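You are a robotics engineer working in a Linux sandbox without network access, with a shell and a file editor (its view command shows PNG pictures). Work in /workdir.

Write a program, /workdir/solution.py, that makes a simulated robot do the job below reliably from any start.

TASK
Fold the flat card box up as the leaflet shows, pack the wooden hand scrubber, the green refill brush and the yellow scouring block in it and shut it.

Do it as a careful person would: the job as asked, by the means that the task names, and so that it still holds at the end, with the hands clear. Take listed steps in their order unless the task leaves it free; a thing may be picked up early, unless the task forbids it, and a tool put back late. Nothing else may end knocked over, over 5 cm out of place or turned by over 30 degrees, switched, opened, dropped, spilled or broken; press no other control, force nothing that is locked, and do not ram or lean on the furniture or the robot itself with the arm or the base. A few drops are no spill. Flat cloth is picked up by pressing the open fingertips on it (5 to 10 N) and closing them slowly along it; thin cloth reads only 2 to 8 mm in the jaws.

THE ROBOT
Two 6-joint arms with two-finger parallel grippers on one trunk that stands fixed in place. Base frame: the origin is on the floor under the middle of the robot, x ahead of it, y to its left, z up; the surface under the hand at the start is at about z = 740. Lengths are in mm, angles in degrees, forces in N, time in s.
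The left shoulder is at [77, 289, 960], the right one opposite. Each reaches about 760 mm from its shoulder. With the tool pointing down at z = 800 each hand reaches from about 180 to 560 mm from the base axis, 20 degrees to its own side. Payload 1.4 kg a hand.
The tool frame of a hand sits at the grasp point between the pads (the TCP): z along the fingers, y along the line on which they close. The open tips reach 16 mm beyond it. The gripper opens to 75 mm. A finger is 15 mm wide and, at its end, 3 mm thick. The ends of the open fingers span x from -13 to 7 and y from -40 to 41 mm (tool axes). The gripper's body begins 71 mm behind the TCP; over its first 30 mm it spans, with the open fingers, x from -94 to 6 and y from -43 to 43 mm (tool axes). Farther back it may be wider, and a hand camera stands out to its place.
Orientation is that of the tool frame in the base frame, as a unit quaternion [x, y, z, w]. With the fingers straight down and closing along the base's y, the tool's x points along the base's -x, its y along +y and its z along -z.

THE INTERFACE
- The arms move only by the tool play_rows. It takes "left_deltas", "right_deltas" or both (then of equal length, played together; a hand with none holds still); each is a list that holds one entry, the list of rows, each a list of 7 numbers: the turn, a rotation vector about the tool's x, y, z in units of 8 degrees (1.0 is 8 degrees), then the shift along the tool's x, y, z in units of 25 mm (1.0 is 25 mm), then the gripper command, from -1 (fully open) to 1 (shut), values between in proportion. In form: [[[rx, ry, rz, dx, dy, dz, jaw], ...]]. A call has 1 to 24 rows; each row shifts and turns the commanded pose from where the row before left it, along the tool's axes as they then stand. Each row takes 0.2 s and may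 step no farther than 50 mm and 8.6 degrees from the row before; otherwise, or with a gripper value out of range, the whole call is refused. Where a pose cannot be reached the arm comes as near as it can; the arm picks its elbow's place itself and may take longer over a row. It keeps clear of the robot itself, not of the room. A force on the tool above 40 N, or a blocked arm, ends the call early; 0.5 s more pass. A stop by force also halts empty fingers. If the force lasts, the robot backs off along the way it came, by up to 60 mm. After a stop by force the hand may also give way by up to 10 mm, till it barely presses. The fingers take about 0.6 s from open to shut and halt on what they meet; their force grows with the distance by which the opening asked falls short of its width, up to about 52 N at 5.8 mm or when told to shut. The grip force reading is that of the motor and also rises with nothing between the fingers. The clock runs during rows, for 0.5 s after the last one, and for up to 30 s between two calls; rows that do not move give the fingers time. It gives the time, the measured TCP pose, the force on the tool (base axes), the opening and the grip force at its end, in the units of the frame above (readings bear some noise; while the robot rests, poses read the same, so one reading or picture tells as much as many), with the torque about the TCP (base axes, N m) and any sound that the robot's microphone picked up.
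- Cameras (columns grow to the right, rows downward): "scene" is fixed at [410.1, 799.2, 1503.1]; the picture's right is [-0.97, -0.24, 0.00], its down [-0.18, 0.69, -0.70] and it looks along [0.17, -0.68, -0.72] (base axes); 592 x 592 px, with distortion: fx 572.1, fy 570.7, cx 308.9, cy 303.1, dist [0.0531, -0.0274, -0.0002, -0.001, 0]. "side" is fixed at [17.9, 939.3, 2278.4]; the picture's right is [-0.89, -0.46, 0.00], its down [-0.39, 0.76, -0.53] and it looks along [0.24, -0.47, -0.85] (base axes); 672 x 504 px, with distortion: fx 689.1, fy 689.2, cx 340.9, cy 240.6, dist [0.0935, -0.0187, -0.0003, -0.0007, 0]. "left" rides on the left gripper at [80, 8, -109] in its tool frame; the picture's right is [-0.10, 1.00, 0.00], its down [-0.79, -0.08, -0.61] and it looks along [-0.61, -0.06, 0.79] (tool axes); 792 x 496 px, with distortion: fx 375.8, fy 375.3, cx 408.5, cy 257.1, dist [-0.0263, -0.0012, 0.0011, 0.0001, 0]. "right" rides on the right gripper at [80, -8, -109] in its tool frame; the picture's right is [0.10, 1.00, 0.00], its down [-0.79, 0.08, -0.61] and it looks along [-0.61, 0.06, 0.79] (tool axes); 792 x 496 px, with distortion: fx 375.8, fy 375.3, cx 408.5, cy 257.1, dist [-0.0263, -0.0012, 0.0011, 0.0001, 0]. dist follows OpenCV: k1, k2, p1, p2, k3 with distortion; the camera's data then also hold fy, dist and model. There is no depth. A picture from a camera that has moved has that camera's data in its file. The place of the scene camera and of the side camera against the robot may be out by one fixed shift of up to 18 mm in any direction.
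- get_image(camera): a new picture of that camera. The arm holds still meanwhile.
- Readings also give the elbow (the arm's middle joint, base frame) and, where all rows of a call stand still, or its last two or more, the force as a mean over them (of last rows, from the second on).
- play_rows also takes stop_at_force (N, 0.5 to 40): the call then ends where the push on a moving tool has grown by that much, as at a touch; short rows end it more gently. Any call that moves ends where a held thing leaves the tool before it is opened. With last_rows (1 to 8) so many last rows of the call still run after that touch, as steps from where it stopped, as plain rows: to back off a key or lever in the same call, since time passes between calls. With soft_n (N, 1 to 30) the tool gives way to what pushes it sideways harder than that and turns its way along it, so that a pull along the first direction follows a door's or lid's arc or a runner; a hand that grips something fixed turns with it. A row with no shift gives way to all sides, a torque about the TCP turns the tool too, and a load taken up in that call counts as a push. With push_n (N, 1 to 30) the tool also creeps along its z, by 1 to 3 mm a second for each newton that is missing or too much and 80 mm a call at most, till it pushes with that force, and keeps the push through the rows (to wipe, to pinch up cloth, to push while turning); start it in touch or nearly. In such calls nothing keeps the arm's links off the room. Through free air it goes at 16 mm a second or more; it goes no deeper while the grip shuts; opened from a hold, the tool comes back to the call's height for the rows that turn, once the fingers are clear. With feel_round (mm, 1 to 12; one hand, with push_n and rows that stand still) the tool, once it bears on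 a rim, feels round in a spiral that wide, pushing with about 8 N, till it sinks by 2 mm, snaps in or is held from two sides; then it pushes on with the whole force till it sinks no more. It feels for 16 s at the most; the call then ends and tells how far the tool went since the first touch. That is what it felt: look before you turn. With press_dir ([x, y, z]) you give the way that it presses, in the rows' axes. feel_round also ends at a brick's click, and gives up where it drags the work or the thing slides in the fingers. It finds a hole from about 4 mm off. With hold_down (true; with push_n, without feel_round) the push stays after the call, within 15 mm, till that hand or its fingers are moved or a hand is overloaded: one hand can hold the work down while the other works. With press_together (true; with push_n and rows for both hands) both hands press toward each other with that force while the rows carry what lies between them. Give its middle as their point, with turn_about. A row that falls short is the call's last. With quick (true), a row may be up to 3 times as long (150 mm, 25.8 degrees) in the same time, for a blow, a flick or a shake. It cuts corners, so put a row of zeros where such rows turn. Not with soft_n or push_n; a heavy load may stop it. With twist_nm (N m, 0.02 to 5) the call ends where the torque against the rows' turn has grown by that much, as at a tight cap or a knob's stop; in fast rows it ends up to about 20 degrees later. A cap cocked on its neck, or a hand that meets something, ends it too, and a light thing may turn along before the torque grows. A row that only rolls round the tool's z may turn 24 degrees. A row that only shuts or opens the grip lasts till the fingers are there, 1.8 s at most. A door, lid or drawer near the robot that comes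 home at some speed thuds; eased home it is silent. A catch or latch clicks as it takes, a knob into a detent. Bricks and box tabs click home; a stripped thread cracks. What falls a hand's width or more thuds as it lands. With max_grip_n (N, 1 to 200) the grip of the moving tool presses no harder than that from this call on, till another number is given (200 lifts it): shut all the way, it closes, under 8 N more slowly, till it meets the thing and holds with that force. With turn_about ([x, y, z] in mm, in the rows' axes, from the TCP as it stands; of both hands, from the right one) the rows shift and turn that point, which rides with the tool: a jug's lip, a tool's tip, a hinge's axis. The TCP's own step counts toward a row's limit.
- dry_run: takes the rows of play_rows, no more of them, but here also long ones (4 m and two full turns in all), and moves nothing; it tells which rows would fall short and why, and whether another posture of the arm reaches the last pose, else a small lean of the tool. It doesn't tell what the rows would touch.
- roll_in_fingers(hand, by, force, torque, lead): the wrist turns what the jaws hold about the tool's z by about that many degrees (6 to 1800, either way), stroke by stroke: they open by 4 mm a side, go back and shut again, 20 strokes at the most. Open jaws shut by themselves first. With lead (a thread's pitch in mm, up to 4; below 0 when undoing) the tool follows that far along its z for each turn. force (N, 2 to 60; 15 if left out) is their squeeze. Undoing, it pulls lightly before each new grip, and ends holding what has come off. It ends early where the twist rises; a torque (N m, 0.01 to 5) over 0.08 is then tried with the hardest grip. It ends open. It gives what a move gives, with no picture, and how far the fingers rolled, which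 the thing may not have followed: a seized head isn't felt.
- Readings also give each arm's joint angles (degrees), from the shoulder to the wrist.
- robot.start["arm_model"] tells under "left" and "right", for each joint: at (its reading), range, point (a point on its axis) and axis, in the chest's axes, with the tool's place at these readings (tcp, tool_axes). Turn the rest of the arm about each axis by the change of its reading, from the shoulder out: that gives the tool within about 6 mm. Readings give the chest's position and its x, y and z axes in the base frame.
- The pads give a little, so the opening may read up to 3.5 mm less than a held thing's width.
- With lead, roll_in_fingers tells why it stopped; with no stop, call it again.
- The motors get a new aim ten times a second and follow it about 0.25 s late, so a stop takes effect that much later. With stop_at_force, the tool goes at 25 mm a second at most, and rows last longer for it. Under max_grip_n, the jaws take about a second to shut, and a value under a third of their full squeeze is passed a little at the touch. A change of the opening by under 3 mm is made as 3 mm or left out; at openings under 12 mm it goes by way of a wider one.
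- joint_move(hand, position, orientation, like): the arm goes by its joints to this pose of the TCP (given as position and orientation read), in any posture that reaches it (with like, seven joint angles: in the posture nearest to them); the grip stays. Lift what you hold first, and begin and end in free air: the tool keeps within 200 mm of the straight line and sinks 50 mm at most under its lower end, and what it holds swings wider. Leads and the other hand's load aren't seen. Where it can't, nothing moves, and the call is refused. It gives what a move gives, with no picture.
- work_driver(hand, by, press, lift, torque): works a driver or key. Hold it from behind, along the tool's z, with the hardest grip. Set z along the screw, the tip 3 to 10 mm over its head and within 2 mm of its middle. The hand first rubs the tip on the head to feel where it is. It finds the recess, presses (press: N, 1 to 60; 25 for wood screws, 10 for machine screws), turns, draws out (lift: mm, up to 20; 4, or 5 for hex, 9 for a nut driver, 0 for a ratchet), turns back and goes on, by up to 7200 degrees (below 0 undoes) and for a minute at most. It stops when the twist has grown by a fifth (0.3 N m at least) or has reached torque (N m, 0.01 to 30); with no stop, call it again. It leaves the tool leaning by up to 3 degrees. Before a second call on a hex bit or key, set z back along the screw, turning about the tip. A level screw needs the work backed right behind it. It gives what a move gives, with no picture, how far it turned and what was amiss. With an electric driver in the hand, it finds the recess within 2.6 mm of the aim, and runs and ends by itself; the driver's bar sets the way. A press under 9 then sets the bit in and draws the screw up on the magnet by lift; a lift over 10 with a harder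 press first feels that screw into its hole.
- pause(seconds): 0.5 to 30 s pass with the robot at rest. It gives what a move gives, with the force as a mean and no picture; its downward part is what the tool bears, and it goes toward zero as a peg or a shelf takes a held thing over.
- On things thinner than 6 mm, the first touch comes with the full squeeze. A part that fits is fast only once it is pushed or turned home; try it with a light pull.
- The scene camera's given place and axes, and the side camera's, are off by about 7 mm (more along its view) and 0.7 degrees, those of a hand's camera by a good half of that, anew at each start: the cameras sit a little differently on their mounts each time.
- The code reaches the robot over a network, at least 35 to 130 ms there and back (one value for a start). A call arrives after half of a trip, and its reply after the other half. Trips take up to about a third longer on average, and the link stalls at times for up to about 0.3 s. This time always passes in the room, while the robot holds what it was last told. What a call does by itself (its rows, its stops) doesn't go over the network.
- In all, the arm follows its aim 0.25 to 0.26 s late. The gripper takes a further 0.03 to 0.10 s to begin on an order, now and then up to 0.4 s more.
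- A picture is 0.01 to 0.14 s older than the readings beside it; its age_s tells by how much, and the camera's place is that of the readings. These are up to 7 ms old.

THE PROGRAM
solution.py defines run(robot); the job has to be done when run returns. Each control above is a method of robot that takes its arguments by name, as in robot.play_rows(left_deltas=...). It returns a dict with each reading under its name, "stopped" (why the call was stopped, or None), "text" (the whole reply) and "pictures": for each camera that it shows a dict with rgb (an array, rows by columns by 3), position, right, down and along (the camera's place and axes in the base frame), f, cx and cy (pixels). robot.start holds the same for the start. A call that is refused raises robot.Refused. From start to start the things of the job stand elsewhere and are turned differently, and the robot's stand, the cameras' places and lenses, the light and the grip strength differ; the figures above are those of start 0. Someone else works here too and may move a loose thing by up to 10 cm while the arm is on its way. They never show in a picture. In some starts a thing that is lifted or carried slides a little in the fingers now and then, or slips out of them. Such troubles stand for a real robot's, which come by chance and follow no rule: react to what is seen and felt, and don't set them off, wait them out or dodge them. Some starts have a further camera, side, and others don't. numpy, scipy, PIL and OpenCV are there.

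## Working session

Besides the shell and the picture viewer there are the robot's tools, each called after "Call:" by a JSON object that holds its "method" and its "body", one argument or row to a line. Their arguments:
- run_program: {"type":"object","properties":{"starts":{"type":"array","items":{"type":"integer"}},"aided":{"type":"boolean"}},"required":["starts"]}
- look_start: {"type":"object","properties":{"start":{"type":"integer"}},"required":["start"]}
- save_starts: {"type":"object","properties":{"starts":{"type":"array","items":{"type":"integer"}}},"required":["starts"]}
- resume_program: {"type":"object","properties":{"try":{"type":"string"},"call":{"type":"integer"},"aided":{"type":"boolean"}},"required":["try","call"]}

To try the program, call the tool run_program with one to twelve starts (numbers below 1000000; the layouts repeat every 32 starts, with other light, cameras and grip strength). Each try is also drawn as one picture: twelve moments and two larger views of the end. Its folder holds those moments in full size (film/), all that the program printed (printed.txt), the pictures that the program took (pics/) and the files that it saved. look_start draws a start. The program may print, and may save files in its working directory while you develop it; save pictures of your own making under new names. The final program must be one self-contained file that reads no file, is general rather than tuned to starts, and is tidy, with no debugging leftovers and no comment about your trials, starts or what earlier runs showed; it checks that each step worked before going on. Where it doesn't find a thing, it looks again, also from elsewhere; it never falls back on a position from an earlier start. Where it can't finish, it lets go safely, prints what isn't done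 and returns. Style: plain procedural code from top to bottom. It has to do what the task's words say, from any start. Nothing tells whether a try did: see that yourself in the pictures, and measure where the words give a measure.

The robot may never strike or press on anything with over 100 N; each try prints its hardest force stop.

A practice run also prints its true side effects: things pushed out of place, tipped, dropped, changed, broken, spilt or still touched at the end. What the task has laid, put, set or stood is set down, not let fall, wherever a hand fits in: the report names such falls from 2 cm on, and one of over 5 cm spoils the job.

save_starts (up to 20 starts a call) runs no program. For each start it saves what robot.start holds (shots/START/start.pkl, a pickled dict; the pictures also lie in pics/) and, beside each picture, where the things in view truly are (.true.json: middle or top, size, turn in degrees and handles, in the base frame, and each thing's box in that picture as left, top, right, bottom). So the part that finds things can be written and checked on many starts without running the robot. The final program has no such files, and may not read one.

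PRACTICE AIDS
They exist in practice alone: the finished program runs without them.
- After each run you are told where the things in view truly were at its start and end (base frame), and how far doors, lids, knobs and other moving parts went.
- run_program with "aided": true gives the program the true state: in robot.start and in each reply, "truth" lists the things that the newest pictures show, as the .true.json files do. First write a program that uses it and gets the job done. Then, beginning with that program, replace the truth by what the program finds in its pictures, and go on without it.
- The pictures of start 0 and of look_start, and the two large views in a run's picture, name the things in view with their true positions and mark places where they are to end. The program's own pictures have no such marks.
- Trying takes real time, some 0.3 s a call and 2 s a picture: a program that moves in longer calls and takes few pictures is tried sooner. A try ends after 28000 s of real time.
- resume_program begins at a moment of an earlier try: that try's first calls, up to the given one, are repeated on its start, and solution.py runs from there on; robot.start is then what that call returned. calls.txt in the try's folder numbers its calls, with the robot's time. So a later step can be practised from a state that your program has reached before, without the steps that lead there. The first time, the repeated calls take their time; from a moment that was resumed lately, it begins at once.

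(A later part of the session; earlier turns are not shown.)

```bash
cd /workdir/dev; cat j_look.py f_shut.py k_main.py harness.py
```

```text
# ---------------------------------------------------------------- keeping track of the box

ANGLES = np.arange(0, 113, 4)
LOOKS = [(-10, 30, 0, 340), (-30, 15, 50, 400), (10, 40, -50, 400)]


def track(views, box, unsure):
    """Fits the box to the views; the creases just worked are searched over their whole range. Gives the state and
    the share of its silhouette that was found."""
    place = dict(x=12, y=12, yaw=5)
    box = fit_box(views, box, place, reaches=(20, 14, 10, 7))[0]
    for names, angles in unsure:
        box = scan_angles(views, box, names, angles)
    loose = {name: 5 for name in sorted(S['loose']) if box[name] != 0}
    box, _, _, found = fit_box(views, box, {**place, **loose}, reaches=(10, 7, 5, 4, 4))
    if box['tip']:
        box['tip'] = box['back wall'] = (box['tip'] + box['back wall']) / 2
    return box, sum(f.sum() for f in found) / (sum(len(f) for f in found) + 1)


def look():
    """Finds the box anew with both hands' cameras, from other places if need be."""
    S['loose'].update(name for names, _ in S['unsure'] for name in names)
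    shown = [(S['box'], S['loose'] | {'base'})]
    shown += [(with_angles(S['box'], names, angle), names) for names, angles in S['unsure'] for angle in angles[[0, -1]]]
    points = np.vstack([apply(T, RIM[name]) for box, names in shown for name, T in panel_poses(box).items() if name in names])
    every = [([name], ANGLES) for name in PANELS if name in S['loose']]
    for wanted in LOOKS:
        left = viewpoint('left', points, wanted)
        right = viewpoint('right', points, wanted, arm_balls('left', left, 75))
        travel('right', right, 0)
        travel('left', left, 0)
        views = [take_view(h) for h in HANDS]
        debug_views(views, True)
        box, share = track(views, S['box'], S['unsure'])
        if share < .7:
            moved = locate_box(views, S['box'], 125, 40)
            box, share = max((box, share), track(views, moved, S['unsure']), key=second)
        if share < .55:
            box, share = max((box, share), track(views, box, S['unsure'] + every), key=second)
        debug_box('look %.2f' % share, box)
        if share > .55:
            S.update(box=box, unsure=[])
            return
    raise Setback('the box is not to be seen as it should be')


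def approach(h, T, distance, gap):
    """Goes to within this distance of a pose and makes sure from there that the box is where it was."""
    travel(h, joints(h, stand_off(h, T, distance)), gap)
    view = take_view(h)
    box, _, _, (found,) = fit_box([view], S['box'], dict(x=4, y=4, yaw=2))
    debug_views([view], None)
    debug_box('glance %s %d/%d' % (h, found.sum(), len(found)), box, False)
    if len(found) > 25 and found.mean() < .3 or norm((blank_pose(box) - blank_pose())[:3, 3]) > 12:
        raise Setback('the box has moved')
    S['box'] = box


# ---------------------------------------------------------------- shutting the lid

ASTRIDE = 56  # opening with one fingertip on the lid and one behind the back wall
SHUTTING = [{'back wall': 90, 'lid': 45}, {'lid': 62}, {'lid flap': 80}, {'lid': 64, 'lid flap': 106}, {'lid': 76},
            {'lid': 90, 'lid flap': 90}]


def astride_poses(P, k):
    """The parameters: lean along the crease, which finger, place along the crease."""
    box = stages(SHUTTING, k)
    tilt = np.degrees(np.arccos(np.clip((1 + 50 * sind(box['lid'])) / (ASTRIDE + 1.2), 0, 1)))
    tilt = np.where(np.asarray(k) < 2, np.interp(k, [0, 2], [np.clip(115 - lid_slope(), 55, 75), 38]), tilt)
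    return pusher('lid', face('lid', box, 50, P[..., 2], .5), tilt, P[..., 0], P[..., 1], -ASTRIDE / 2 - 1.2)


def tuck_poses(P, k):
    """The parameters: lean along the crease, which way round the hand is, place along the crease, tilt."""
    points = face('lid flap', stages(SHUTTING, k), 28, P[..., 2], np.interp(k, [2, 4], [1, 2.4]))
    return pusher('lid', points, P[..., 3], P[..., 0], P[..., 1], 0)


def plan_shut(h, *_):
    """This hand lowers the lid; the other one backs the front wall and then tucks the flap in."""
    k, late = np.array([0, 1, 2, 5.]), np.array([2, 3, 4, 5.])
    P, value = plan_stroke(h, lambda P: astride_poses(P, k), ASTRIDE, stages(SHUTTING, k), (-20, -1, -15), (20, 1, 15),
                           lambda P: (P[:, 0] / 40)**2 + (P[:, 2] / 60)**2)
    if value < POOR:
        return value, h
    work = swept_balls(h, astride_poses(P, k), ASTRIDE, -8 * outward('lid') - 5 * UP)
    Q, tuck = plan_stroke(OTHER[h], lambda Q: tuck_poses(Q, late), 0, stages(SHUTTING, late), (-30, -1, -15, -50),
                          (30, 1, 15, -20), lambda Q: (((Q - [0, 0, 0, -30]) / 60)**2).sum(1), other=work)
    spot, held = plan_hold(OTHER[h], work, stages(SHUTTING, [0, 1, 1.5, 2]), (-10, -86), (10, -86), (0, -86), height=0)
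    return value + tuck + held / 2, h, P, Q, spot


def press_lid(h, P, finger, ks, force, most):
    for k in ks:
        force = push(h, astride_poses(P, k), plane('lid', stages(SHUTTING, k))[:, :3, 2], force, most=most, point=finger)
        debug(' [k%.1f %.1fN]' % (k[-1], force), end='')
    show('lid', h, finger, OTHER[h])


def tuck_flap(h, P, Q, finger):
    """The other hand bends the flap in and takes the lid down with it, while this one backs the box."""
    g, out, start = OTHER[h], outward('lid'), tuck_poses(Q, 2)
    travel(g, joints(g, stand_off(g, start, 50)), 0)
    go(g, backed(start, 5), exact=True)
    force, (backing, _) = 0, split_load(h, S[h]['q'], S[h]['load'], finger)
    for k in np.linspace(2, 5, 37)[1:].reshape(-1, 3):
        slid = shift(out * (out @ (apply(true_pose(h), finger) - apply(astride_poses(P, k[0]), finger))))
        ways = -plane('lid', stages(SHUTTING, k))[:, :3, 0]
        before, force = force, push(g, slid @ tuck_poses(Q, k), ways, force, most=11)
        path = joints(h, astride_poses(P, k))
        backing = backing - (force - before) * (ways[-1] @ out) * out
        follow(h, path, load=load_for(h, path, backing, finger), tail=1)
        give = np.radians(jacobian(h, path[-1], finger)[:3] @ load_for(h, path[-1], np.eye(3), finger).T)
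        backing = backing + .5 * np.linalg.solve(give, lag(h, path[-1], finger))
        show('k%.2f %.1fN back %s' % (k[-1], force, blank_pose()[:3, :3].T @ backing), g, TIP, g if k[-1] in (3, 4, 5) else None)


def shut_lid(_, __, h, P, Q, spot):
    g, out = OTHER[h], outward('lid')
    finger = TIP - [0, (ASTRIDE / 2 + 1.2) * np.sign(P[1]), 0]
    hold(g, spot, force=14)
    behind = shift(-15 * plane('lid')[:3, 2])
    approach(h, behind @ astride_poses(P, 0), 40, ASTRIDE)
    S['unsure'] = LID_UNSURE
    go(h, behind @ astride_poses(P, 0), exact=True)
    go(h, astride_poses(P, 0), step=5)
    press_lid(h, P, finger, np.linspace(0, 2, 25)[1:].reshape(-1, 4), 1, 9)
    let_go(g)
    tuck_flap(h, P, Q, finger)
    path = joints(h, astride_poses(P, np.array([5.1, 5.2])))
    follow(h, path, load=load_for(h, path, -5 * UP - 2 * out, finger))
    go(g, shift(10 * UP - 10 * out) @ true_pose(g), step=4)
    go(g, shift(70 * UP) @ true_pose(g))
    press_lid(h, P, finger, np.linspace(5.2, 6, 9)[1:].reshape(-1, 2), 5, 12)
    back_off(h, 50)
    S['box'].update({'back wall': 89, 'lid': 91, 'lid flap': 88})


# ---------------------------------------------------------------- the job

def withdraw():
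    """Takes the load off both hands, frees the fingers and backs them off."""
    for h in sorted(HANDS, key=lambda h: 'holds' in S[h]):
        S[h].pop('holds', None)
        try:
            unload(h)
            if opening(h) > 1:
                set_gap(h, min(opening(h) + 20, 75))
            if apply(true_pose(h), TIP)[2] < TABLE + 110 or clearance(h, S[h]['q'], opening(h)) < 30:
                back_off(h, 70)
        except Setback as setback:
            print(setback)


def recover(setback, chances=2):
    """Gets the hands clear after a setback and finds the box again."""
    print(setback)
    withdraw()
    try:
        look()
    except Setback as another:
        if not chances:
            raise
        recover(another, chances - 1)


def work(names, plan, act, goal, homes, done):
    """Works on these creases till done(name, tries) holds for each, looking after every stroke. Where the arms
    can't do any of them as the box lies, it is moved toward a home; a crease that springs back is bent farther."""
    tries, attempts, goals = dict.fromkeys(names, 0), dict.fromkeys(names, 0), dict.fromkeys(names, goal)

    def choose():
        plans = []
        for name in left:
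            plans += [(*plan(h, name, goals[name]), name) for h in HANDS]
            if max(plans, key=first)[0] > GOOD:
                break
        return max(plans, key=first)

    for _ in range(2 * len(names) + 8):
        left = sorted((name for name in names if not done(name, tries[name])), key=attempts.get)
        if not left:
            return
        name, S['attempt'] = left[0], attempts[left[0]]
        try:
            value, *how, name = choose()
            if value < GOOD:
                debug('  in place', name, round(value, 2))
                relocate(homes, lambda: choose()[0], value)
                value, *how, name = choose()
            if value < POOR:
                raise Setback(f'the {name} is out of reach')
            debug('==', name, goals[name], *[a for a in how if np.size(a) < 9], round(value, 2))
            S['attempt'] = attempts[name]
            act(name, goals[name], *how)
            tries[name] += 1
            look()
            if goal > 100 and S['box'][name] > 60:
                goals[name] = min(goals[name] + 6, 168)
        except Setback as setback:
            recover(setback)
        attempts[name] += 1
    if not all(done(name, tries[name]) for name in left):
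        raise Setback(f'the {" and the ".join(left)} could not be folded')


def reaches(angle):
    """The test that a crease has got so far; one that springs back each time is let off a little."""
    return lambda name, tries: S['box'][name] > angle - 4 * min(max(tries - 1, 0), 3)


def pack_all():
    """Takes the things in turn, the handiest first. After a setback the box is looked for, and brought back if it has
    been moved."""
    attempts = dict.fromkeys(ITEMS, 0)
    for _ in range(20):
        name = min(attempts, key=lambda name: attempts[name] - 3 * in_box(S[name]) + 1.5 * (best_grasp(name, S[name])[0] < GOOD))
        S['attempt'] = attempts[name]
        attempts[name] += 1
        try:
            if pack_next(name):
                del attempts[name]
        except Setback as setback:
            recover(setback)
            if max(plan_shut(h)[0] for h in HANDS) < GOOD:
                work(['lid'], plan_shut, lambda *_: None, 0, LID_HOME, lambda _, tries: tries)
        if not attempts:
            return
    raise Setback(f'the {" and the ".join(attempts)} could not be packed')


EAR_HOME, FRONT_HOME, TIP_HOME = [(405, 100, -95)], [(380, 100, 0)], [(390, 110, -35)]  # where both arms work best
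WING_HOME, LID_HOME = [(290, 110, -100), (530, 220, 90)], [(390, 110, -8)]
STEPS = [
    ('folding the sides up', lambda: work(SIDES, plan_side, fold_side, 151, EAR_HOME, reaches(78))),
    ('folding the ears in', lambda: work(EARS, plan_ear, fold_ear, 160, EAR_HOME, reaches(72))),
    ('setting the sides upright', lambda: work(SIDES, plan_upright, set_upright, 93, EAR_HOME, lambda name, tries: tries or S['box'][name] > 83)),
    ('rolling the front wall', lambda: work(['front wall'], plan_front, fold_front, 0, FRONT_HOME, lambda *_: S['seated'])),
    ('folding the back wall', lambda: work(['back wall'], plan_tipping, tip_tray, 0, TIP_HOME, lambda *_: S['box']['tip'] > 20)),
    ('folding the wings in', lambda: work(WINGS, plan_side, fold_side, 160, WING_HOME, reaches(86))),
    ('laying the tray down', lambda: work(['base'], plan_lowering, lower_tray, 0, LID_HOME, lambda *_: not S['box']['tip'])),
    ('folding the flap in', lambda: work(['lid flap'], plan_flap, fold_flap, 0, LID_HOME, creased)),
    ('packing', pack_all),
    ('shutting the lid', lambda: work(['lid'], plan_shut, shut_lid, 0, LID_HOME, reaches(82)))]


def run(robot):
    done = 0
    try:
        start_up(robot)
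        for _, step in STEPS:
            step()
            done += 1
    except Setback as setback:
        print(f'{setback}. Not done:', ', '.join(name for name, _ in STEPS[done:]))
        withdraw()
    for h in HANDS:
        park(h)

import os, pickle, time, builtins
np.set_printoptions(suppress=True, linewidth=200, precision=1)
ROLL_SHOWS = (1, 5, 7, 9)
MOCK = os.getcwd() == '/tmp/mock'; T0 = time.time(); TRUTH = {}; COUNT = [0]
def debug(*a, **k):
    if MOCK: return builtins.print(*a, **k)
    with open('log.txt', 'a') as f: builtins.print(*a, **k, file=f)
def print(*a): debug('PRINT', *a)
def debug_reply():
    r = S['reply']
    if r.get('heard') or r['stopped'] or 'out of reach' in r['text']:
        debug('  ODD', r.get('heard'), r['stopped'], [l[:150] for l in r['text'].split('\n') if 'out of reach' in l])
        if 'thud' in str(r.get('heard')) or r['stopped'] and 'held thing' not in r['stopped']:
            import traceback
            debug('     ', [f.name for f in traceback.extract_stack()[-7:-2]], *[(np.delete(r[h + '_joint angles'], 2), r[h + '_wrist_force']) for h in HANDS])
def take_picture(camera):
    g = S['robot'].get_image(camera=camera); listen(g)
    if TRUTH.get('t') != S['reply']['t']: TRUTH.clear()
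    TRUTH.update({t['name']: t for t in g.get('truth', [])}, t=S['reply']['t'])
    return g['pictures'][camera]
def saved(): return {k: v for k, v in S.items() if k not in ('robot', 'reply')}
def checkpoint(name):
    r = S['robot'].pause(seconds=.5); read(r)
def debug_resume(robot):
    import glob, re
    runs = [d for d in glob.glob('/workdir/runs/%s*' % RESUME[0]) if MOCK and d.endswith(RESUME[0]) or not MOCK and os.path.exists(d + '/log.txt') and any(abs(float(t) - robot.start['t']) < .3 for t in re.findall('CHECKPOINT %d (\\S+)' % RESUME[1], open(d + '/log.txt').read()))]
    S.update(pickle.load(open('%s/ck_%d.pkl' % (runs[0], RESUME[1]), 'rb'))); S['robot'] = robot; S.setdefault('attempt', 0); S.setdefault('vacant', []); S.setdefault('fallen', {})
    if MOCK: robot.mock_sync(S)
    read(robot.start)
    return RESUME[1]
SHORT = {'left side':'LS','right side':'RS','left front ear':'LF','right front ear':'RF','left back ear':'LB','right back ear':'RB','front wall':'FW','wall top':'WT','inner wall':'IW','back wall':'BW','lid':'LID','lid flap':'FL','left lid wing':'LW','right lid wing':'RW'}
def true_box(T, box):
    now = {n: T['flat card box ' + n]['now'] for n in SHORT if 'flat card box ' + n in T}
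    seen = {n: T[k]['centre'] for n in PANELS for k in ['flat card box' + (' ' + n) * (n != 'base')] if k in T}
    if len(seen) < 3: return None, now
    K = PLACE + ('tip',) * bool(box['tip']); x0 = np.array([box[k] for k in K], float)
    def f(x):
        Ps = panel_poses({**box, **now, **dict(zip(K, x))})
        return np.concatenate([apply(Ps[n], [*(np.min(PANELS[n][3], 0) + np.max(PANELS[n][3], 0)) / 2, 1.5]) - c for n, c in seen.items()] + [(x - x0) * .01])
    return dict(zip(K, least_squares(f, x0, loss='soft_l1').x)), now
def debug_box(tag, box, angles=True):
    p, now = true_box(TRUTH, box)
    o = '  #%d %s at %.0f %.0f %.0f' % (COUNT[0], tag, *[box[k] for k in PLACE])
    if p: o += ' err %s' % np.array([box[k] - p[k] for k in p])
    if angles: o += ' ' + ' '.join('%s=%.0f' % (SHORT[n], box[n]) + ('(%.0f)' % now[n] if n in now and abs(now[n] - box[n]) > 2.5 else '') for n in SHORT if abs(box[n]) > .5 or abs(now.get(n, 0)) > 2.5)
    debug(o)
def debug_tight(h, clear, wanted):
    if (clear - wanted).min() < -8: debug('TRAVEL tight', h, clear[::2].round())
_start_up = start_up
def start_up(robot):
    n = debug_resume(robot) if RESUME else _start_up(robot) or checkpoint('0') or 0
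    STEPS[:] = [(name, lambda step=step, i=i: (step(), checkpoint(str(i + 1)))) for i, (name, step) in enumerate(STEPS)][n:STOP]
def debug_views(views, worked):
    COUNT[0] += 1
    if MOCK: return
    V = [dict({k: x for k, x in v.items() if k not in ('rgb', 'light', 'warm', 'tone', 'open')}, png=cv2.imencode('.png', v['rgb'])[1]) for v in views]
    pickle.dump(dict(S={k: v for k, v in saved().items() if k != 'clutter'}, views=V, worked=worked, truth=dict(TRUTH)), open('v%03d.pkl' % COUNT[0], 'wb'))
def show(tag, h=None, tip=TIP, cam=None):
    o = '    ' + tag
    if cam and SHOWS and not MOCK:
        pic = take_picture(cam); COUNT[0] += 1
        cv2.imwrite('s%03d_%s.png' % (COUNT[0], tag.split()[0]), pic['rgb'][..., ::-1])
        p, now = true_box(TRUTH, S['box'])
        if p: o += ' err %s' % np.array([S['box'][k] - p[k] for k in p])
        o += ' ' + ' '.join('%s=%.0f' % (SHORT[n], v) for n, v in now.items() if abs(v - S['box'][n]) > 2.5)
        if h and tag[0] == 'k' and 'inner wall' in now and not S['seated']:
            X = apply(inv(plane('inner wall', state(now))) @ true_pose(h), [TIP + [0, s * opening(h) / 2, 0] for s in (1, -1)])
            o += ' r,off %s' % X[X[:, 2].argmin() if opening(h) < 3 else np.abs(X[:, 2]).argmin(), ::2]
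    if h: o += ' tip %s F %s' % (apply(inv(blank_pose()) @ true_pose(h), tip).round(1), (blank_pose()[:3, :3].T @ np.array(S['reply'][h + '_wrist_force'])).round(0))
    debug(o)
```

```bash
cd /workdir; cut -c1-260 runs/064_start4/log.txt | sed -n 95,209p
```

```text
    holds tip [-59.8 105.6   7.1] F [-2. -2. 28.]
  #31 glance right 71/82 at 365 139 -88 err [ 4.2  1.  -0.3]
 [-3 0.1N] [30 0.4N] [62 0.9N] [95 0.7N] [127 0.6N] [160 0.1N]    over err [ 4.2  0.8 -0.3] LF=86 RF=89 LB=85 RB=166 tip [77.8 29.1  7.7] F [-1.  0. -2.]
  #33 look 0.90 at 363 139 -87 err [2.  1.1 0.2] LS=77 RS=76 LF=86 RF=86(89) LB=89(85) RB=94(91)
CHECKPOINT 2 673.5 real 997 cpu 59 ['231784', '210744']
== left side 93 left left side [30.  -0.1  0.2  0.5] -0.0
  #34 glance left 78/107 at 365 138 -88 err [ 3.6  0.3 -0.4]
 [0N 2.1]    led tip [-94.3  -0.9  31.3] F [-2. -5.  2.]
  #35 look 0.88 at 362 136 -87 err [2.6 2.2 0.2] LS=90 RS=76 LF=82(86) RF=85(89) LB=89(85) RB=94(91)
== right side 93 right right side [30.   0.2 -0.  -0.6] -0.0
  #36 glance right 77/98 at 362 137 -87 err [2.1 2.7 0.2]
 [1N 2.1]    led tip [94.8 -0.6 31.8] F [ 6. -5.  0.]
  #37 look 0.88 at 367 139 -87 err [ 2.4  0.1 -0.3] LS=90 RS=87 LF=82(86) RF=85(89) LB=89(85) RB=95(91)
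CHECKPOINT 3 731.9 real 1070 cpu 62 ['231784', '210744']
  in place front wall -10.24
  place [360 160   0] -0.24
  route [366.5 139.1 -87.4] [360 160   0] [ 1.7 -0.6  0.4] [44. 68. 63. 57. 52. 49. 48. 48. 48. 31. 20. 13.]
  carry left right side [30.   0.2 -0.5 -0.5] 4 -0.0
  #38 glance left 76/82 at 369 142 -88 err [ 5.   2.7 -0.7]
 [0N 2.1] [0N 2.1] [0N 2.1] [1N 2.1] [1N 2.1] [1N 2.1] [1N 2.1] [1N 2.1]    led tip [96.3  0.6 30.3] F [-3.  0. -2.]
  #39 look 0.90 at 360 159 0 err [ 4.4  1.7 -0.1] LS=89 RS=88 LF=82(86) RF=87 LB=88 RB=92
== front wall 0 right [ 7.7  1.5 -1.  -0.9] 10 -0.25
  #40 glance left 65/75 at 358 159 -0 err [ 1.7  1.4 -0.3]
    holds tip [-8.7 55.6  7.1] F [ 1.  5. 27.]
  #41 glance right 64/65 at 359 157 1 err [2.1 1.7 0.5]
    table tip [  -3.4 -194.2   -2.1] F [-1. -1.  8.]
    bears tip [  -5.1 -189.9   -2.4] F [ -5. -17.   3.]
    pried err [1.6 2.6 0.6] LF=86 WT=10 tip [  -0.5 -180.    67.1] F [ 5.  4. -0.]
 [2N 0.0]    k1 2N gap 0 tip [  -1.6 -171.8   29.9] F [-1. -5. -2.]
 [2N 0.0]    k2 2N gap 0 err [1.5 3.3 0.6] LF=86 FW=14 WT=32 IW=11 r,off [11.5 -6.5] tip [  -2.7 -144.5   25.8] F [-4. -5.  2.]
 [2N 0.0]    k3 2N gap 0 tip [  -2.2 -120.5   54.6] F [-0. -2. -4.]
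 [1N 35.6]    k4 2N gap 36 tip [  0.6 -75.   70.9] F [-5. -4.  3.]
    k5 3N gap 46 tip [ -1.4 -68.4  60. ] F [-4. -5.  5.]
    k6 5N gap 40 err [1.5 3.3 0.5] LF=90 RF=93 FW=90 WT=65 IW=12 r,off [24.7  1. ] tip [ -1.1 -61.4  49.4] F [ 1. -3.  7.]
    k7 6N gap 30 tip [ -1.2 -64.4  39.2] F [ 2. -2. 10.]
    k8 6N gap 22 err [1.5 3.4 0.6] RS=90 LF=90 RF=91 FW=90 WT=99 IW=37 r,off [17.3  0.4] tip [ -1.7 -67.6  36.9] F [-2. -8.  8.]
    k9 6N gap 17 tip [ -1.8 -69.6  35.2] F [-4. -9.  8.]
    k10 6N gap 28 err [1.5 3.4 0.6] RS=90 LF=90 RF=90 FW=90 WT=98 IW=52 r,off [35.4 -0.2] tip [ -2.1 -65.2  23.3] F [-3. -9.  6.]
    down 27 tip [  0.4 -67.1  10.9] F [4. 7. 4.]
    squeezed gap 8.5 err [1.5 3.7 0.6] LF=90 FW=90 WT=71 IW=109 tip [ -2.2 -74.4  13.3] F [ 2.  1. -4.]
  ODD click, click None []
    strip 10 gap 9.2 grip 11 err [1.5 4.  0.6] LF=90 FW=90 WT=81 IW=100 tip [ -2.1 -74.1  10.7] F [ 2.  1. 13.]
  #49 look 0.88 at 363 153 -0 err [ 4.9  0.  -0. ] LS=90 RS=90 LF=82(90) RF=87 LB=88 RB=92 FW=90 WT=84(81) IW=96
CHECKPOINT 4 896.1 real 1336 cpu 70 ['231784', '210752']
  in place back wall -1.3
  place [390 110 -35] -0.31
  route [363.  152.8  -0.1] [390 110 -35] [ 0.5 -1.  -0.7] [69. 67. 66. 62. 59. 55. 55. 52. 48. 48. 44. 44.]
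  carry left left side [30.  -0.2 -0.1 -0.5] 2 -0.0
  #50 glance left 53/56 at 362 152 0 err [ 3.7 -0.9  0.3]
 [0N 2.1] [1N 2.1]    led tip [-98.    0.3  31.3] F [ 1. -1.  2.]
  #51 look 0.88 at 387 111 -35 err [ 2.1 -0.   0.1] LS=90 RS=90 LF=82(90) RF=87 LB=88 RB=92 FW=90 WT=84(81) IW=96
== back wall 0 left left side [ 30.  -45.   47.9   0.7] -0.3
  #52 glance left 84/87 at 388 115 -35 err [ 3.1  3.5 -0.3]
 [1N 2.1] [2N 2.1] [1N 2.1] [0N 2.1] [0N 2.1] [1N 2.1] [2N 2.1]    led tip [-96.   70.5  44.8] F [-1. -1. -4.]
  #53 look 0.78 at 388 114 -36 err [2.9 1.1 0. ] LS=90 RS=90 LF=82(90) RF=87 LB=88 RB=92 FW=90 WT=84(81) IW=96 BW=33
== back wall 0 left left side [ 30.  -45.   49.2   0.3] -0.28
  #54 glance left 70/80 at 388 117 -36 err [ 3.5  4.1 -0.4]
 [1N 2.1] [1N 2.1] [1N 2.1] [1N 2.1] [1N 2.1] [1N 2.1] [2N 2.1]    led tip [-97.   70.4  44.6] F [-1.  0. -3.]
  #55 look 0.83 at 388 115 -36 err [3.5 1.2 0.  0.1] LS=90 RS=90 LF=82(90) RF=87 LB=88 RB=92 FW=90 WT=84(81) IW=96 BW=36
CHECKPOINT 5 1068.9 real 1586 cpu 83 ['231784', '210768']
  in place left lid wing -3.19
  place [290 170 -92] -0.89
  route [388.3 115.4 -36. ] [290 170 -92] [ 1.2 -0.   0.4] [73. 74. 69. 64. 61. 58. 55. 53. 51. 40. 30. 17.]
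  carry left left side [30.  -0.3 16.8  0. ] 4 -0.02
  #56 glance left 72/80 at 385 114 -36 err [-0.2 -0.5  0.   0.1]
 [1N 2.1] [1N 2.1] [0N 2.1] [0N 2.1]    led tip [-96.8  34.3  70.4] F [-1. -1.  4.]
  #57 look 0.89 at 297 170 -91 err [ 1.9  2.  -0.2  0.6] LS=90 RS=90 LF=82(90) RF=87 LB=88 RB=92 FW=90 WT=84(81) IW=96 BW=36
== left lid wing 160 left [   7.9   -0.1    0.6 -211.2   37.7] -0.88
  #58 glance right 50/57 at 300 171 -92 err [ 4.8  3.5 -0.6  0.7]
    holds tip [ 16.  167.9   6.7] F [ 8. -3. 26.]
  #59 glance left 37/50 at 296 169 -92 err [ 1.   0.8 -0.9  0.8]
    table tip [-142.1  212.     3.4] F [ 1.  5. 11.]
    bears tip [-141.7  211.4    3.5] F [-13.   0.   4.]
    pried err [ 1.   0.7 -0.9  0.8] WT=81 tip [-159.8  208.6   31.9] F [ 1. -6.  1.]
TRAVEL tight left [34. 31. 28. 26. 24. 22. 20. 19. 17. 16. 16. 15. 15.]
    table tip [-142.1  212.4    4.9] F [ 3. -7.  6.]
    bears tip [-139.1  211.4    5. ] F [-8.  5. -0.]
 [2 3.0N r47] [26 1.5N r32] [45 0.9N r30] [61 0.6N r27] [77 0.3N r29] [93 0.0N r27] [112 0.0N r31] [131 0.0N r32] [155 0.3N r30] [166 0.0N r32]    over err [ 1.   0.6 -0.9  0.8] WT=81 tip [-62.1 209.4  15.1] F [ 1. -5.  0.]
  #62 look 0.75 at 299 171 -92 err [ 4.   2.9 -0.4  0.1] LS=90 RS=90 LF=82(90) RF=87 LB=88 RB=92 FW=90 WT=84(81) IW=96 BW=35
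== left lid wing 160 left [   8.2   -0.6    0.8 -212.1   37.9] -0.9
  #63 glance right 50/56 at 298 172 -92 err [ 3.1  4.2 -0.1  0. ]
    holds tip [ 17.4 168.3   5.7] F [ 5.  1. 27.]
  #64 glance left 41/54 at 297 171 -92 err [ 2.5  2.4 -0.5  0. ]
    table tip [-142.3  211.4    1.1] F [-1. -7.  7.]
    bears tip [-139.8  210.1    1.1] F [-13.  -8.   1.]
    pried err [ 2.6  2.3 -0.5 -0. ] WT=81 LW=25 tip [-157.4  209.6   32.9] F [ 1. -6.  2.]
    table tip [-144.1  212.4    4.5] F [-1.  2.  9.]
    bears tip [-115.9  211.4    6.5] F [-4.  7. -2.]
 [8 3.0N r24] [29 2.3N r32] [42 2.6N r31] [53 3.2N r30] [62 4.1N r30] [77 4.9N r30] [99 4.6N r29] [123 3.7N r29] [145 3.3N r30] [161 3.0N r30]    over err [ 2.6  2.2 -0.6 -0.1] WT=81 LW=157 tip [-64.1 211.5  16.6] F [-1. -8.  3.]
  #67 look 0.81 at 299 169 -92 err [ 4.7  1.  -0.2 -0.5] LS=90 RS=90 LF=82(90) RF=87 LB=88 RB=92 FW=90 WT=84(81) IW=96 BW=35 LW=85
  in place right lid wing -2.04
  place [290 170 -92] -1.74
  place [290 130 -76] -3.72
  place [ 290  210 -108] -0.7
  route [299.4 169.4 -91.8] [ 290  210 -108] [-3.4 14.2 15.9] [35. 44. 39. 36. 35. 35. 37. 41. 39. 31. 17. 13.]
  carry left left side [30.   0.6 17.5  1. ] 4 -0.02
  #68 glance left 64/86 at 295 171 -92 err [ 0.7  2.2 -0.4 -0.5]
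 [0N 2.1] [1N 2.1] [1N 2.1] [1N 2.1]    led tip [-98.6  29.   71.2] F [-2.  3.  4.]
  #69 look 0.87 at 291 213 -107 err [ 2.7  3.  -0.1  0.6] LS=90 RS=90 LF=82(90) RF=87 LB=88 RB=92 FW=90 WT=84(81) IW=96 BW=36 LW=88
== right lid wing 160 right [ 16.   11.4  -0.3 202.1  38. ] -0.72
  #70 glance left 55/58 at 291 213 -107 err [ 3.1  2.3 -0.3  0.5]
    holds tip [-15.6 164.8   4.1] F [-5. -5. 26.]
  #71 glance right 52/56 at 294 212 -107 err [ 5.5  1.9 -0.2  0.4]
    table tip [142.5 201.2  -0.8] F [-2.  2. 10.]
    bears tip [139.5 198.4  -1.9] F [17. -3.  1.]
    pried err [ 5.5  1.9 -0.2  0.4] RW=6 tip [155.6 197.8  27. ] F [-5.  4. -1.]
    table tip [146.8 199.9  -0.6] F [ 6. -3.  9.]
    bears tip [133.3 199.5  -0.5] F [ 6. -2.  2.]
 [3 3.0N r41] [12 3.6N r40] [15 4.5N r40] [19 5.4N r40] [51 6.3N r34]PRINT the right hand is far off its path
  ODD None None ["left hand out of reach, approached as far as the arm can: row 12 (row 12: the arm would meet the robot's body; short by 6.0 mm and 2.0 degrees)"]
PRINT the left arm was held up
  ODD None None ["left hand out of reach, approached as far as the arm can: row 2 (row 2: the arm would meet the robot's body; short by 9.0 mm and 3.0 degrees)"]
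PRINT the left arm was held up
  ODD None None ["left hand out of reach, approached as far as the arm can: row 1 (row 1: the arm would meet the robot's body; short by 8.0 mm and 2.0 degrees)"]
PRINT the left arm was held up. Not done: folding the wings in, laying the tray down, folding the flap in, packing, shutting the lid
```

```bash
cd /workdir; tail -32 runs/064_start4/calls.txt | cut -c1-260; cat runs/064_start4/printed.txt | tail -20 | cut -c1-300
```

```text
809 1384.2 s play_rows
810 1385.6 s play_rows
811 1386.7 s play_rows
812 1388.1 s play_rows
813 1389.2 s play_rows
814 1391.0 s play_rows
815 1393.0 s play_rows
816 1394.8 s play_rows
817 1397.0 s play_rows
818 1400.9 s play_rows
819 1404.1 s play_rows
820 1404.8 s joint_move
821 1405.8 s play_rows
822 1406.6 s joint_move
823 1407.8 s play_rows
824 1409.0 s play_rows
825 1410.7 s play_rows
826 1411.7 s play_rows
827 1412.5 s joint_move
828 1413.4 s play_rows
829 1414.2 s joint_move
830 1415.4 s play_rows
831 1416.6 s play_rows
832 1418.3 s play_rows
833 1419.1 s play_rows
834 1419.8 s joint_move
835 1420.8 s play_rows
836 1421.6 s joint_move
837 1422.8 s play_rows
838 1424.0 s play_rows
839 1427.4 s play_rows
840 1431.6 s play_rows
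```

View /workdir/runs/064_start4/film.png

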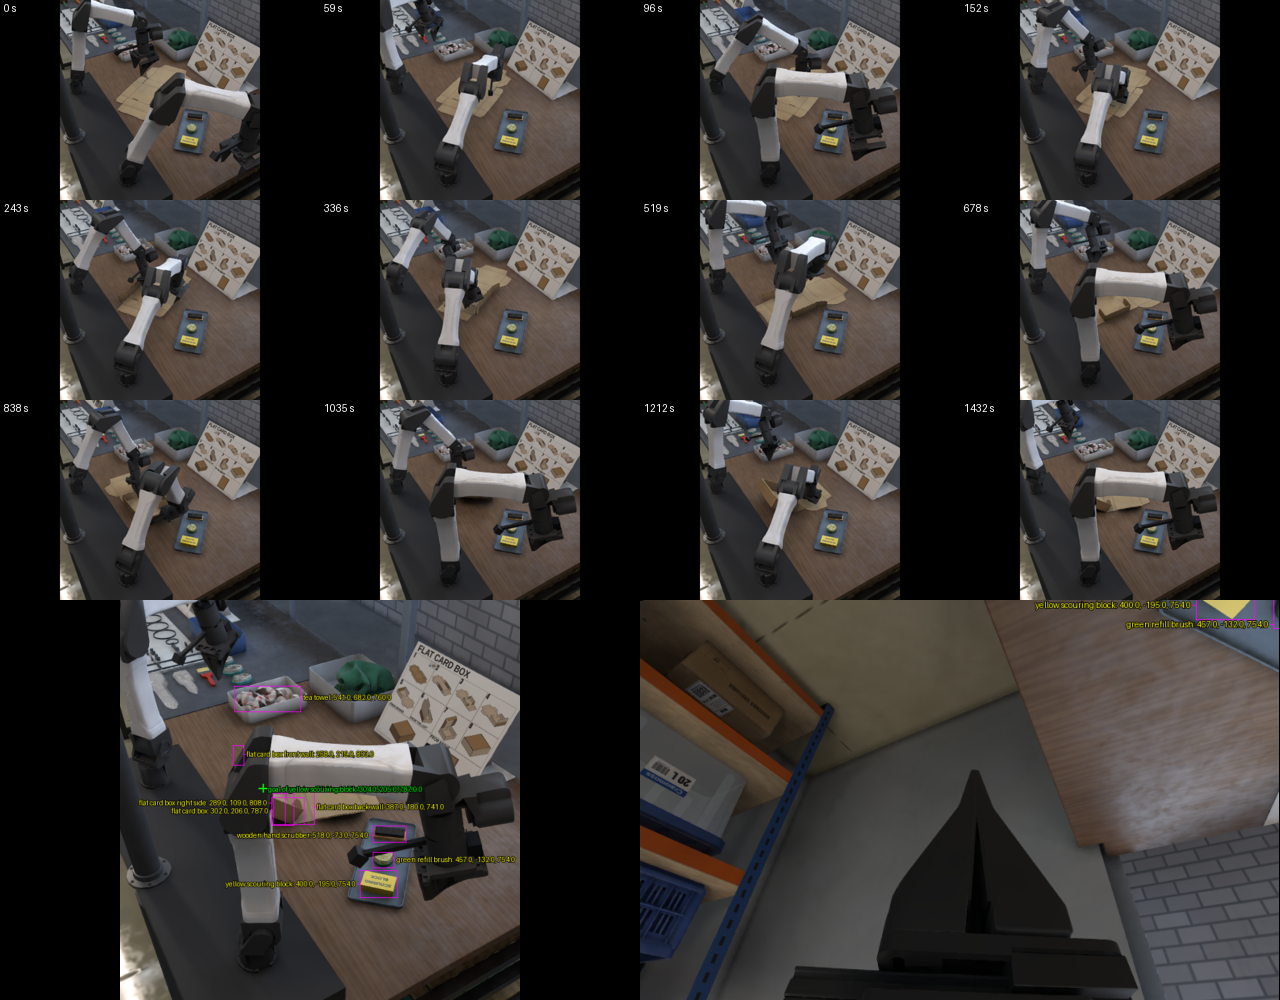

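```bash
cd /workdir; grep -n CHECKPOINT runs/064_start49/log.txt | cut -c1-80; cut -c1-300 runs/064_start49/log.txt | sed -n '/CHECKPOINT 6/,$p' | head -150
```

```text
22:CHECKPOINT 0 125.3 real 158 cpu 19 ['222552', '216804']
60:CHECKPOINT 1 391.9 real 541 cpu 38 ['222552', '217724']
125:CHECKPOINT 2 738.0 real 1055 cpu 100 ['222552', '217768']
134:CHECKPOINT 3 809.4 real 1139 cpu 102 ['222552', '217768']
187:CHECKPOINT 4 1104.9 real 1593 cpu 133 ['222552', '217804']
199:CHECKPOINT 5 1222.6 real 1758 cpu 143 ['222552', '217804']
259:CHECKPOINT 6 1578.7 real 2229 cpu 183 ['222552', '217868']
271:CHECKPOINT 7 1693.3 real 2374 cpu 198 ['222552', '217868']
280:CHECKPOINT 8 1777.4 real 2516 cpu 201 ['222552', '217984']
321:CHECKPOINT 9 1998.9 real 2781 cpu 215 ['222552', '218456']
360:CHECKPOINT 10 2251.2 real 3205 cpu 224 ['222552', '218472']
CHECKPOINT 6 1578.7 real 2229 cpu 183 ['222552', '217868']
  in place base -2.58
  place [390 110  -8] -0.5
  route [526.1 220.3  90.3] [390 110  -8] [ 0.5 -1.  -0.7] [53. 48. 38. 33. 33. 36. 44. 56. 63. 62. 51. 39.]
  carry left left side [30.  -0.2 -0.1 -0.5] 4 -0.0
  #75 glance left 54/59 at 530 219 90 err [ 7.6 -2.7 -0.2 -0.5]
 [0N 2.2] [0N 2.2] [1N 2.2] [1N 2.2] [1N 2.2] [2N 2.2] [1N 2.2] [2N 2.2]    led tip [-95.9  27.4  69.5] F [ 2. -2.  4.]
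  #76 look 0.95 at 388 112 -9 err [ 4.   1.1 -0.4 -0.7] LS=90 RS=90 LF=85(90) RF=91 LB=91(86) RB=97 FW=90 WT=84(80) IW=96(99) BW=32 LW=87(91) RW=94
== base 0 left left side [30.  -0.2 -0.1 -0.5] -0.51
  #77 glance left 41/45 at 389 109 -9 err [ 5.3 -1.9 -0.2 -0.9]
 [1N 2.2] [2N 2.2]    led tip [-85.5  -5.7  34.6] F [-0. -2.  8.]
  #78 look 0.58 at 405 103 -8 err [ 5.7 -6.   0.1] LS=90 RS=90 LF=85(90) RF=91 LB=91(88) RB=97 FW=90 WT=84(80) IW=96(99) BW=17(28) LW=88(91) RW=92
CHECKPOINT 7 1693.3 real 2374 cpu 198 ['222552', '217868']
== lid flap 0 left [ 18.  -30.   40.    0.5] -0.7
  #79 glance right 30/79 at 405 106 -8 err [ 6.1 -1.4 -0. ]
    holds tip [22.8  9.5 13.1] F [-1. -1. 26.]
  #80 glance left 26/65 at 407 109 -8 err [ 7.3 -5.  -1.3]
 [1N 2.2]  ODD None stopped in row 1 (right hand): the force on the tool passed its limit at 53 N (the readings are from after the stop); the commanded pose is now the measured one []
      ['work', 'fold_flap', 'lead', 'servo', 'follow'] (array([-29. ,  37.9,  99.8,  29.1,  30.2,  -2.1]), [0.2, -0.6, -0.3]) (array([ 43.1,  55.4,  76.4,  15.8,  68.8, -12.1]), [2.4, 0.5, 2.9])
 [1N 2.2] [1N 2.2] [3N 2.2] [3N 2.2] [2N 2.2] [1N 2.2] [2N 2.2] [3N 2.2]    led tip [ 35.4 151.8 191.5] F [-3. -0. -2.]
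  #81 look 0.83 at 404 107 -8 err [ 5.8 -2.9 -0.3] LS=90 RS=90 LF=85(90) RF=91 LB=91(88) RB=97 FW=90 WT=84 IW=96 BW=23 LID=35(26) FL=44 LW=88(91) RW=89
CHECKPOINT 8 1777.4 real 2516 cpu 201 ['222552', '217984']
spot yellow scouring block 0 0
spot yellow scouring block 0.6 [461.7 -27.4]
spot yellow scouring block 0.97 [462.5 -28.6]
== pack yellow scouring block right [-11.   -0.4 176.2  76.8  -0. ] -0.02
  glance at yellow scouring block 0.97 [3.  1.7] 0.9376893561551438
    down -3.5 gap 71.0 tip [  78.6 -124.8    1.7] F [2. 1. 6.]
    grip 44.4 tip [  75.5 -124.2    1.2] F [-2. -2.  4.]
  #82 glance right 27/47 at 409 111 -3 err [ 3.7 -7.6 -0.4]
    down 7.1 gap 44.4 tip [-42.7   7.2  11.3] F [-1. -1.  6.]
    packed 0.96 tip [-43.4   4.8  65.3] F [-3. -4. -1.]
spot green refill brush 0 0
spot green refill brush 0.6 [537.6   1. ]
spot green refill brush 0.91 [538.3   0.4]
== pack green refill brush left [-21.8   1.9 -26.   36.3   0.1] -0.1
  glance at green refill brush 0.61 [10.5 -1.5] 25.688857290493115
    down 4.3 gap 74.7 tip [ 148.1 -103.    11.5] F [-5.  3.  8.]
    grip 47.4 tip [ 147.6 -104.7   11.6] F [ 5. -3.  6.]
  #83 glance left 13/33 at 407 112 -2 err [ 9.  -0.6  4.9]
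    down 5.7 gap 47.4 tip [23.1 35.3 11.9] F [-2.  1. 11.]
    packed 0.94 tip [23.8 33.7 75.4] F [-0.  1. -2.]
spot wooden hand scrubber 0 0
spot wooden hand scrubber 0.93 [622.7   6.6]
== pack wooden hand scrubber left [-42.3   7.7 115.2  25.3  -0.5] -1.91
  shove ['right', array([-29.1, -11.9, -79.6])] -0.12
    shoved err [ 6.3 -0.6  5.8] LF=90 RB=93 BW=34 LW=90 tip [ 178.4 -103.    15.3] F [ 5.  1. -0.]
spot wooden hand scrubber 0 0
spot wooden hand scrubber 0.95 [554.7  -0.9]
== pack wooden hand scrubber right [-31.5  -2.8  -1.2  63.1  -0. ] -0.19
  glance at wooden hand scrubber 0.95 [ 6.9 -7.9] 179.3405556342089
    down -5.2 gap 58.1 tip [ 155.5 -117.9    3. ] F [-6. -4.  6.]
    grip 31.4 tip [ 153.5 -116.6    2.8] F [-2. -1.  5.]
  #85 glance right 32/59 at 402 113 -6 err [ 6.4 -5.4  1.5]
    down 10.5 gap 31.4 tip [ 29.8 -22.6  17.9] F [-2. -2.  8.]
    packed 0.00 tip [ 29.4 -22.4  72.9] F [ 0. -1. -3.]
PRINT the wooden hand scrubber is not to be seen at its place
  #86 look 0.93 at 401 116 -8 err [ 6.2 -1.4 -0.6] LS=90 RS=90 LF=85(90) RF=91 LB=91(88) RB=97 FW=90 WT=84 IW=96 BW=19 LID=33(24) FL=45 LW=89 RW=89
spot wooden hand scrubber 0 0
spot wooden hand scrubber 0.6 [354.3 191.3]
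spot wooden hand scrubber 0.91 [455.3  88.1]
== pack wooden hand scrubber left [ -5.6  -0.2  57.5 -15.6  -0. ] -0.01
CHECKPOINT 9 1998.9 real 2781 cpu 215 ['222552', '218456']
== lid 0 left [-15.6   0.6   1.5] [  0.    0.1   0.1 -29.8] -0.84
  #87 glance right 45/67 at 403 118 -8 err [ 8.  -0.1 -0.8]
    holds tip [-15.7 -89.8  -0.2] F [-5. -3. 21.]
  #88 glance left 44/64 at 398 114 -9 err [ 2.6 -4.7 -1.6]
 [k0.3 0.3N] [k0.7 0.4N] [k1.0 0.4N] [k1.3 1.2N] [k1.7 1.8N] [k2.0 2.1N]    lid err [ 3.5  7.7 -1.3] LF=90 RB=93 BW=90 LID=63 tip [ 0.8 34.  79.9] F [1. 2. 2.]
    k2.25 0.4N back [ 0.  -1.2 -1.7] tip [ -1.7 -80.3 110.7] F [-3. -5.  1.]
    k2.50 1.3N back [ 0.  -1.8 -1.4] tip [ -1.3 -79.2 105.4] F [-2. -3.  0.]
    k2.75 2.3N back [ 0.  -2.3 -1.3] tip [  1.  -74.4 103. ] F [-3. -5.  0.]
    k3.00 2.7N back [-0.  -2.4 -1.2] err [ 4.5  4.6 -2.6] LF=90 RB=89 BW=86 LID=74 FL=58 tip [  0.3 -72.8 100.8] F [-2. -5.  1.]
    k3.25 3.0N back [-0.  -2.5 -1.1] tip [  0.8 -70.4  96.9] F [-1. -6. -0.]
    k3.50 3.3N back [-0.  -2.8 -0.9] tip [  1.8 -67.5  94. ] F [ 4. -0.  0.]
    k3.75 4.1N back [-0.1 -3.5 -0.7] tip [  1.4 -65.7  90.1] F [-3. -7.  1.]
    k4.00 5.2N back [-0.  -4.7 -0.6] err [ 2.9  0.6 -2.6] LF=90 RB=89 BW=86 LID=77 FL=78 tip [  1.3 -64.6  88.1] F [ -2. -10.   3.]
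    k4.25 6.7N back [ 0.2 -6.8 -1.1] tip [  1.5 -65.1  85.2] F [ -4. -13.   5.]
    k4.50 8.6N back [ 0.6 -9.6 -2.2] tip [  0.4 -66.   83.2] F [  1. -10.  11.]
    k4.75 10.8N back [  1.3 -13.1  -3.9] tip [  0.5 -66.7  82. ] F [ -0. -17.  14.]
    k5.00 11.0N back [  2.1 -15.1  -6.4] err [ 2.6 -0.5 -2.9] LF=90 RB=89 BW=87 LID=77 FL=80 tip [  1.1 -67.   81.6] F [  1. -19.  16.]
 [k5.4 5.4N] [k5.6 6.5N] [k5.8 8.1N] [k6.0 10.4N]    lid err [ 3.6  4.2 -2.9] RB=90 BW=90 LID=87 FL=27 tip [-1.4 22.6 65.9] F [-1.  4. 19.]
  #94 look 0.84 at 393 109 -6 err [ 1.6 -2.5 -0.5] LS=90 RS=90 LF=85(90) RF=91 LB=91(88) RB=97 FW=90 WT=84 IW=96 BW=46(51) LID=52 FL=63(36) LW=89 RW=87(90)
== lid 0 left [-2.3  0.4 -0.1] [ -0.1   0.1  -0.1 -30.1] -0.54
  #95 glance right 53/70 at 396 112 -5 err [5.7 1.5 0.1]
    holds tip [-14.1 -88.4  -0.6] F [-2. -3. 19.]
  #96 glance left 35/85 at 393 110 -6 err [ 1.9 -0.7 -0.7]
 [k0.3 0.0N] [k0.7 1.0N] [k1.0 8.7N] [k1.3 3.6N] [k1.7 1.3N] [k2.0 0.4N]    lid err [ 5.   7.6 -2.8] LF=90 RB=89 BW=85 LID=72 FL=36 tip [-2.2 33.9 78.4] F [-1. -1. -1.]
    k2.25 1.2N back [-0.  -1.1 -0.4] tip [  0.9 -72.8 106.5] F [-2. -4.  2.]
    k2.50 1.0N back [-0.  -0.8 -0.3] tip [ -0.  -73.4 103.3] F [-3. -3.  1.]
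    k2.75 1.4N back [-0.  -1.  -0.3] tip [  0.8 -72.2 101.9] F [-2. -3. -0.]
    k3.00 1.9N back [-0.1 -1.5 -0.2] err [ 4.2  2.  -2.3] LF=90 RB=89 BW=86 LID=74 FL=56 tip [  1.7 -70.7 102. ] F [-1. -4.  2.]
    k3.25 2.7N back [-0.2 -2.2 -0.1] tip [  1.7 -68.7  97.1] F [-3. -5.  1.]
    k3.50 3.5N back [-0.3 -3.1 -0. ] tip [  1.6 -66.8  92.2] F [-4. -6.  2.]
    k3.75 4.2N back [-0.3 -4.   0. ] tip [  0.8 -63.9  91.1] F [-4. -6.  2.]
    k4.00 5.2N back [-0.3 -5.3  0.1] err [ 4.1 -1.6 -1.5] LF=90 RB=89 BW=86 LID=76 FL=82 tip [  0.7 -62.2  87.6] F [-3. -8.  4.]
    k4.25 6.6N back [-0.4 -7.1 -0.2] tip [ -0.3 -63.5  85.7] F [ -2. -11.   6.]
    k4.50 8.1N back [-0.3 -9.4 -1.1] tip [ -1.  -63.4  84.2] F [  1. -10.  12.]
    k4.75 9.8N back [ -0.2 -12.4  -2.5] tip [ -1.2 -63.6  83.6] F [  1. -13.  13.]
    k5.00 11.0N back [ -0.1 -15.   -4.5] err [ 4.4 -1.7 -1.6] LF=90 RB=90 BW=88 LID=74 FL=87 tip [ -1.1 -64.2  83. ] F [ -0. -17.  17.]
 [k5.4 5.2N] [k5.6 6.1N] [k5.8 7.5N] [k6.0 9.5N]    lid err [ 6.   2.4 -1.8] RB=90 BW=90 LID=86 FL=29 tip [ 0.5 23.6 64.6] F [ 0.  3. 16.]
  #102 look 0.76 at 389 104 -5 err [ 3.4 -4.1 -0.8] LS=90 RS=90 LF=85(90) RF=91 LB=91(88) RB=97 FW=90 WT=84 IW=96 BW=14(51) LID=91(52) FL=6(38) LW=89 RW=85(88)
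CHECKPOINT 10 2251.2 real 3205 cpu 224 ['222552', '218472']
```

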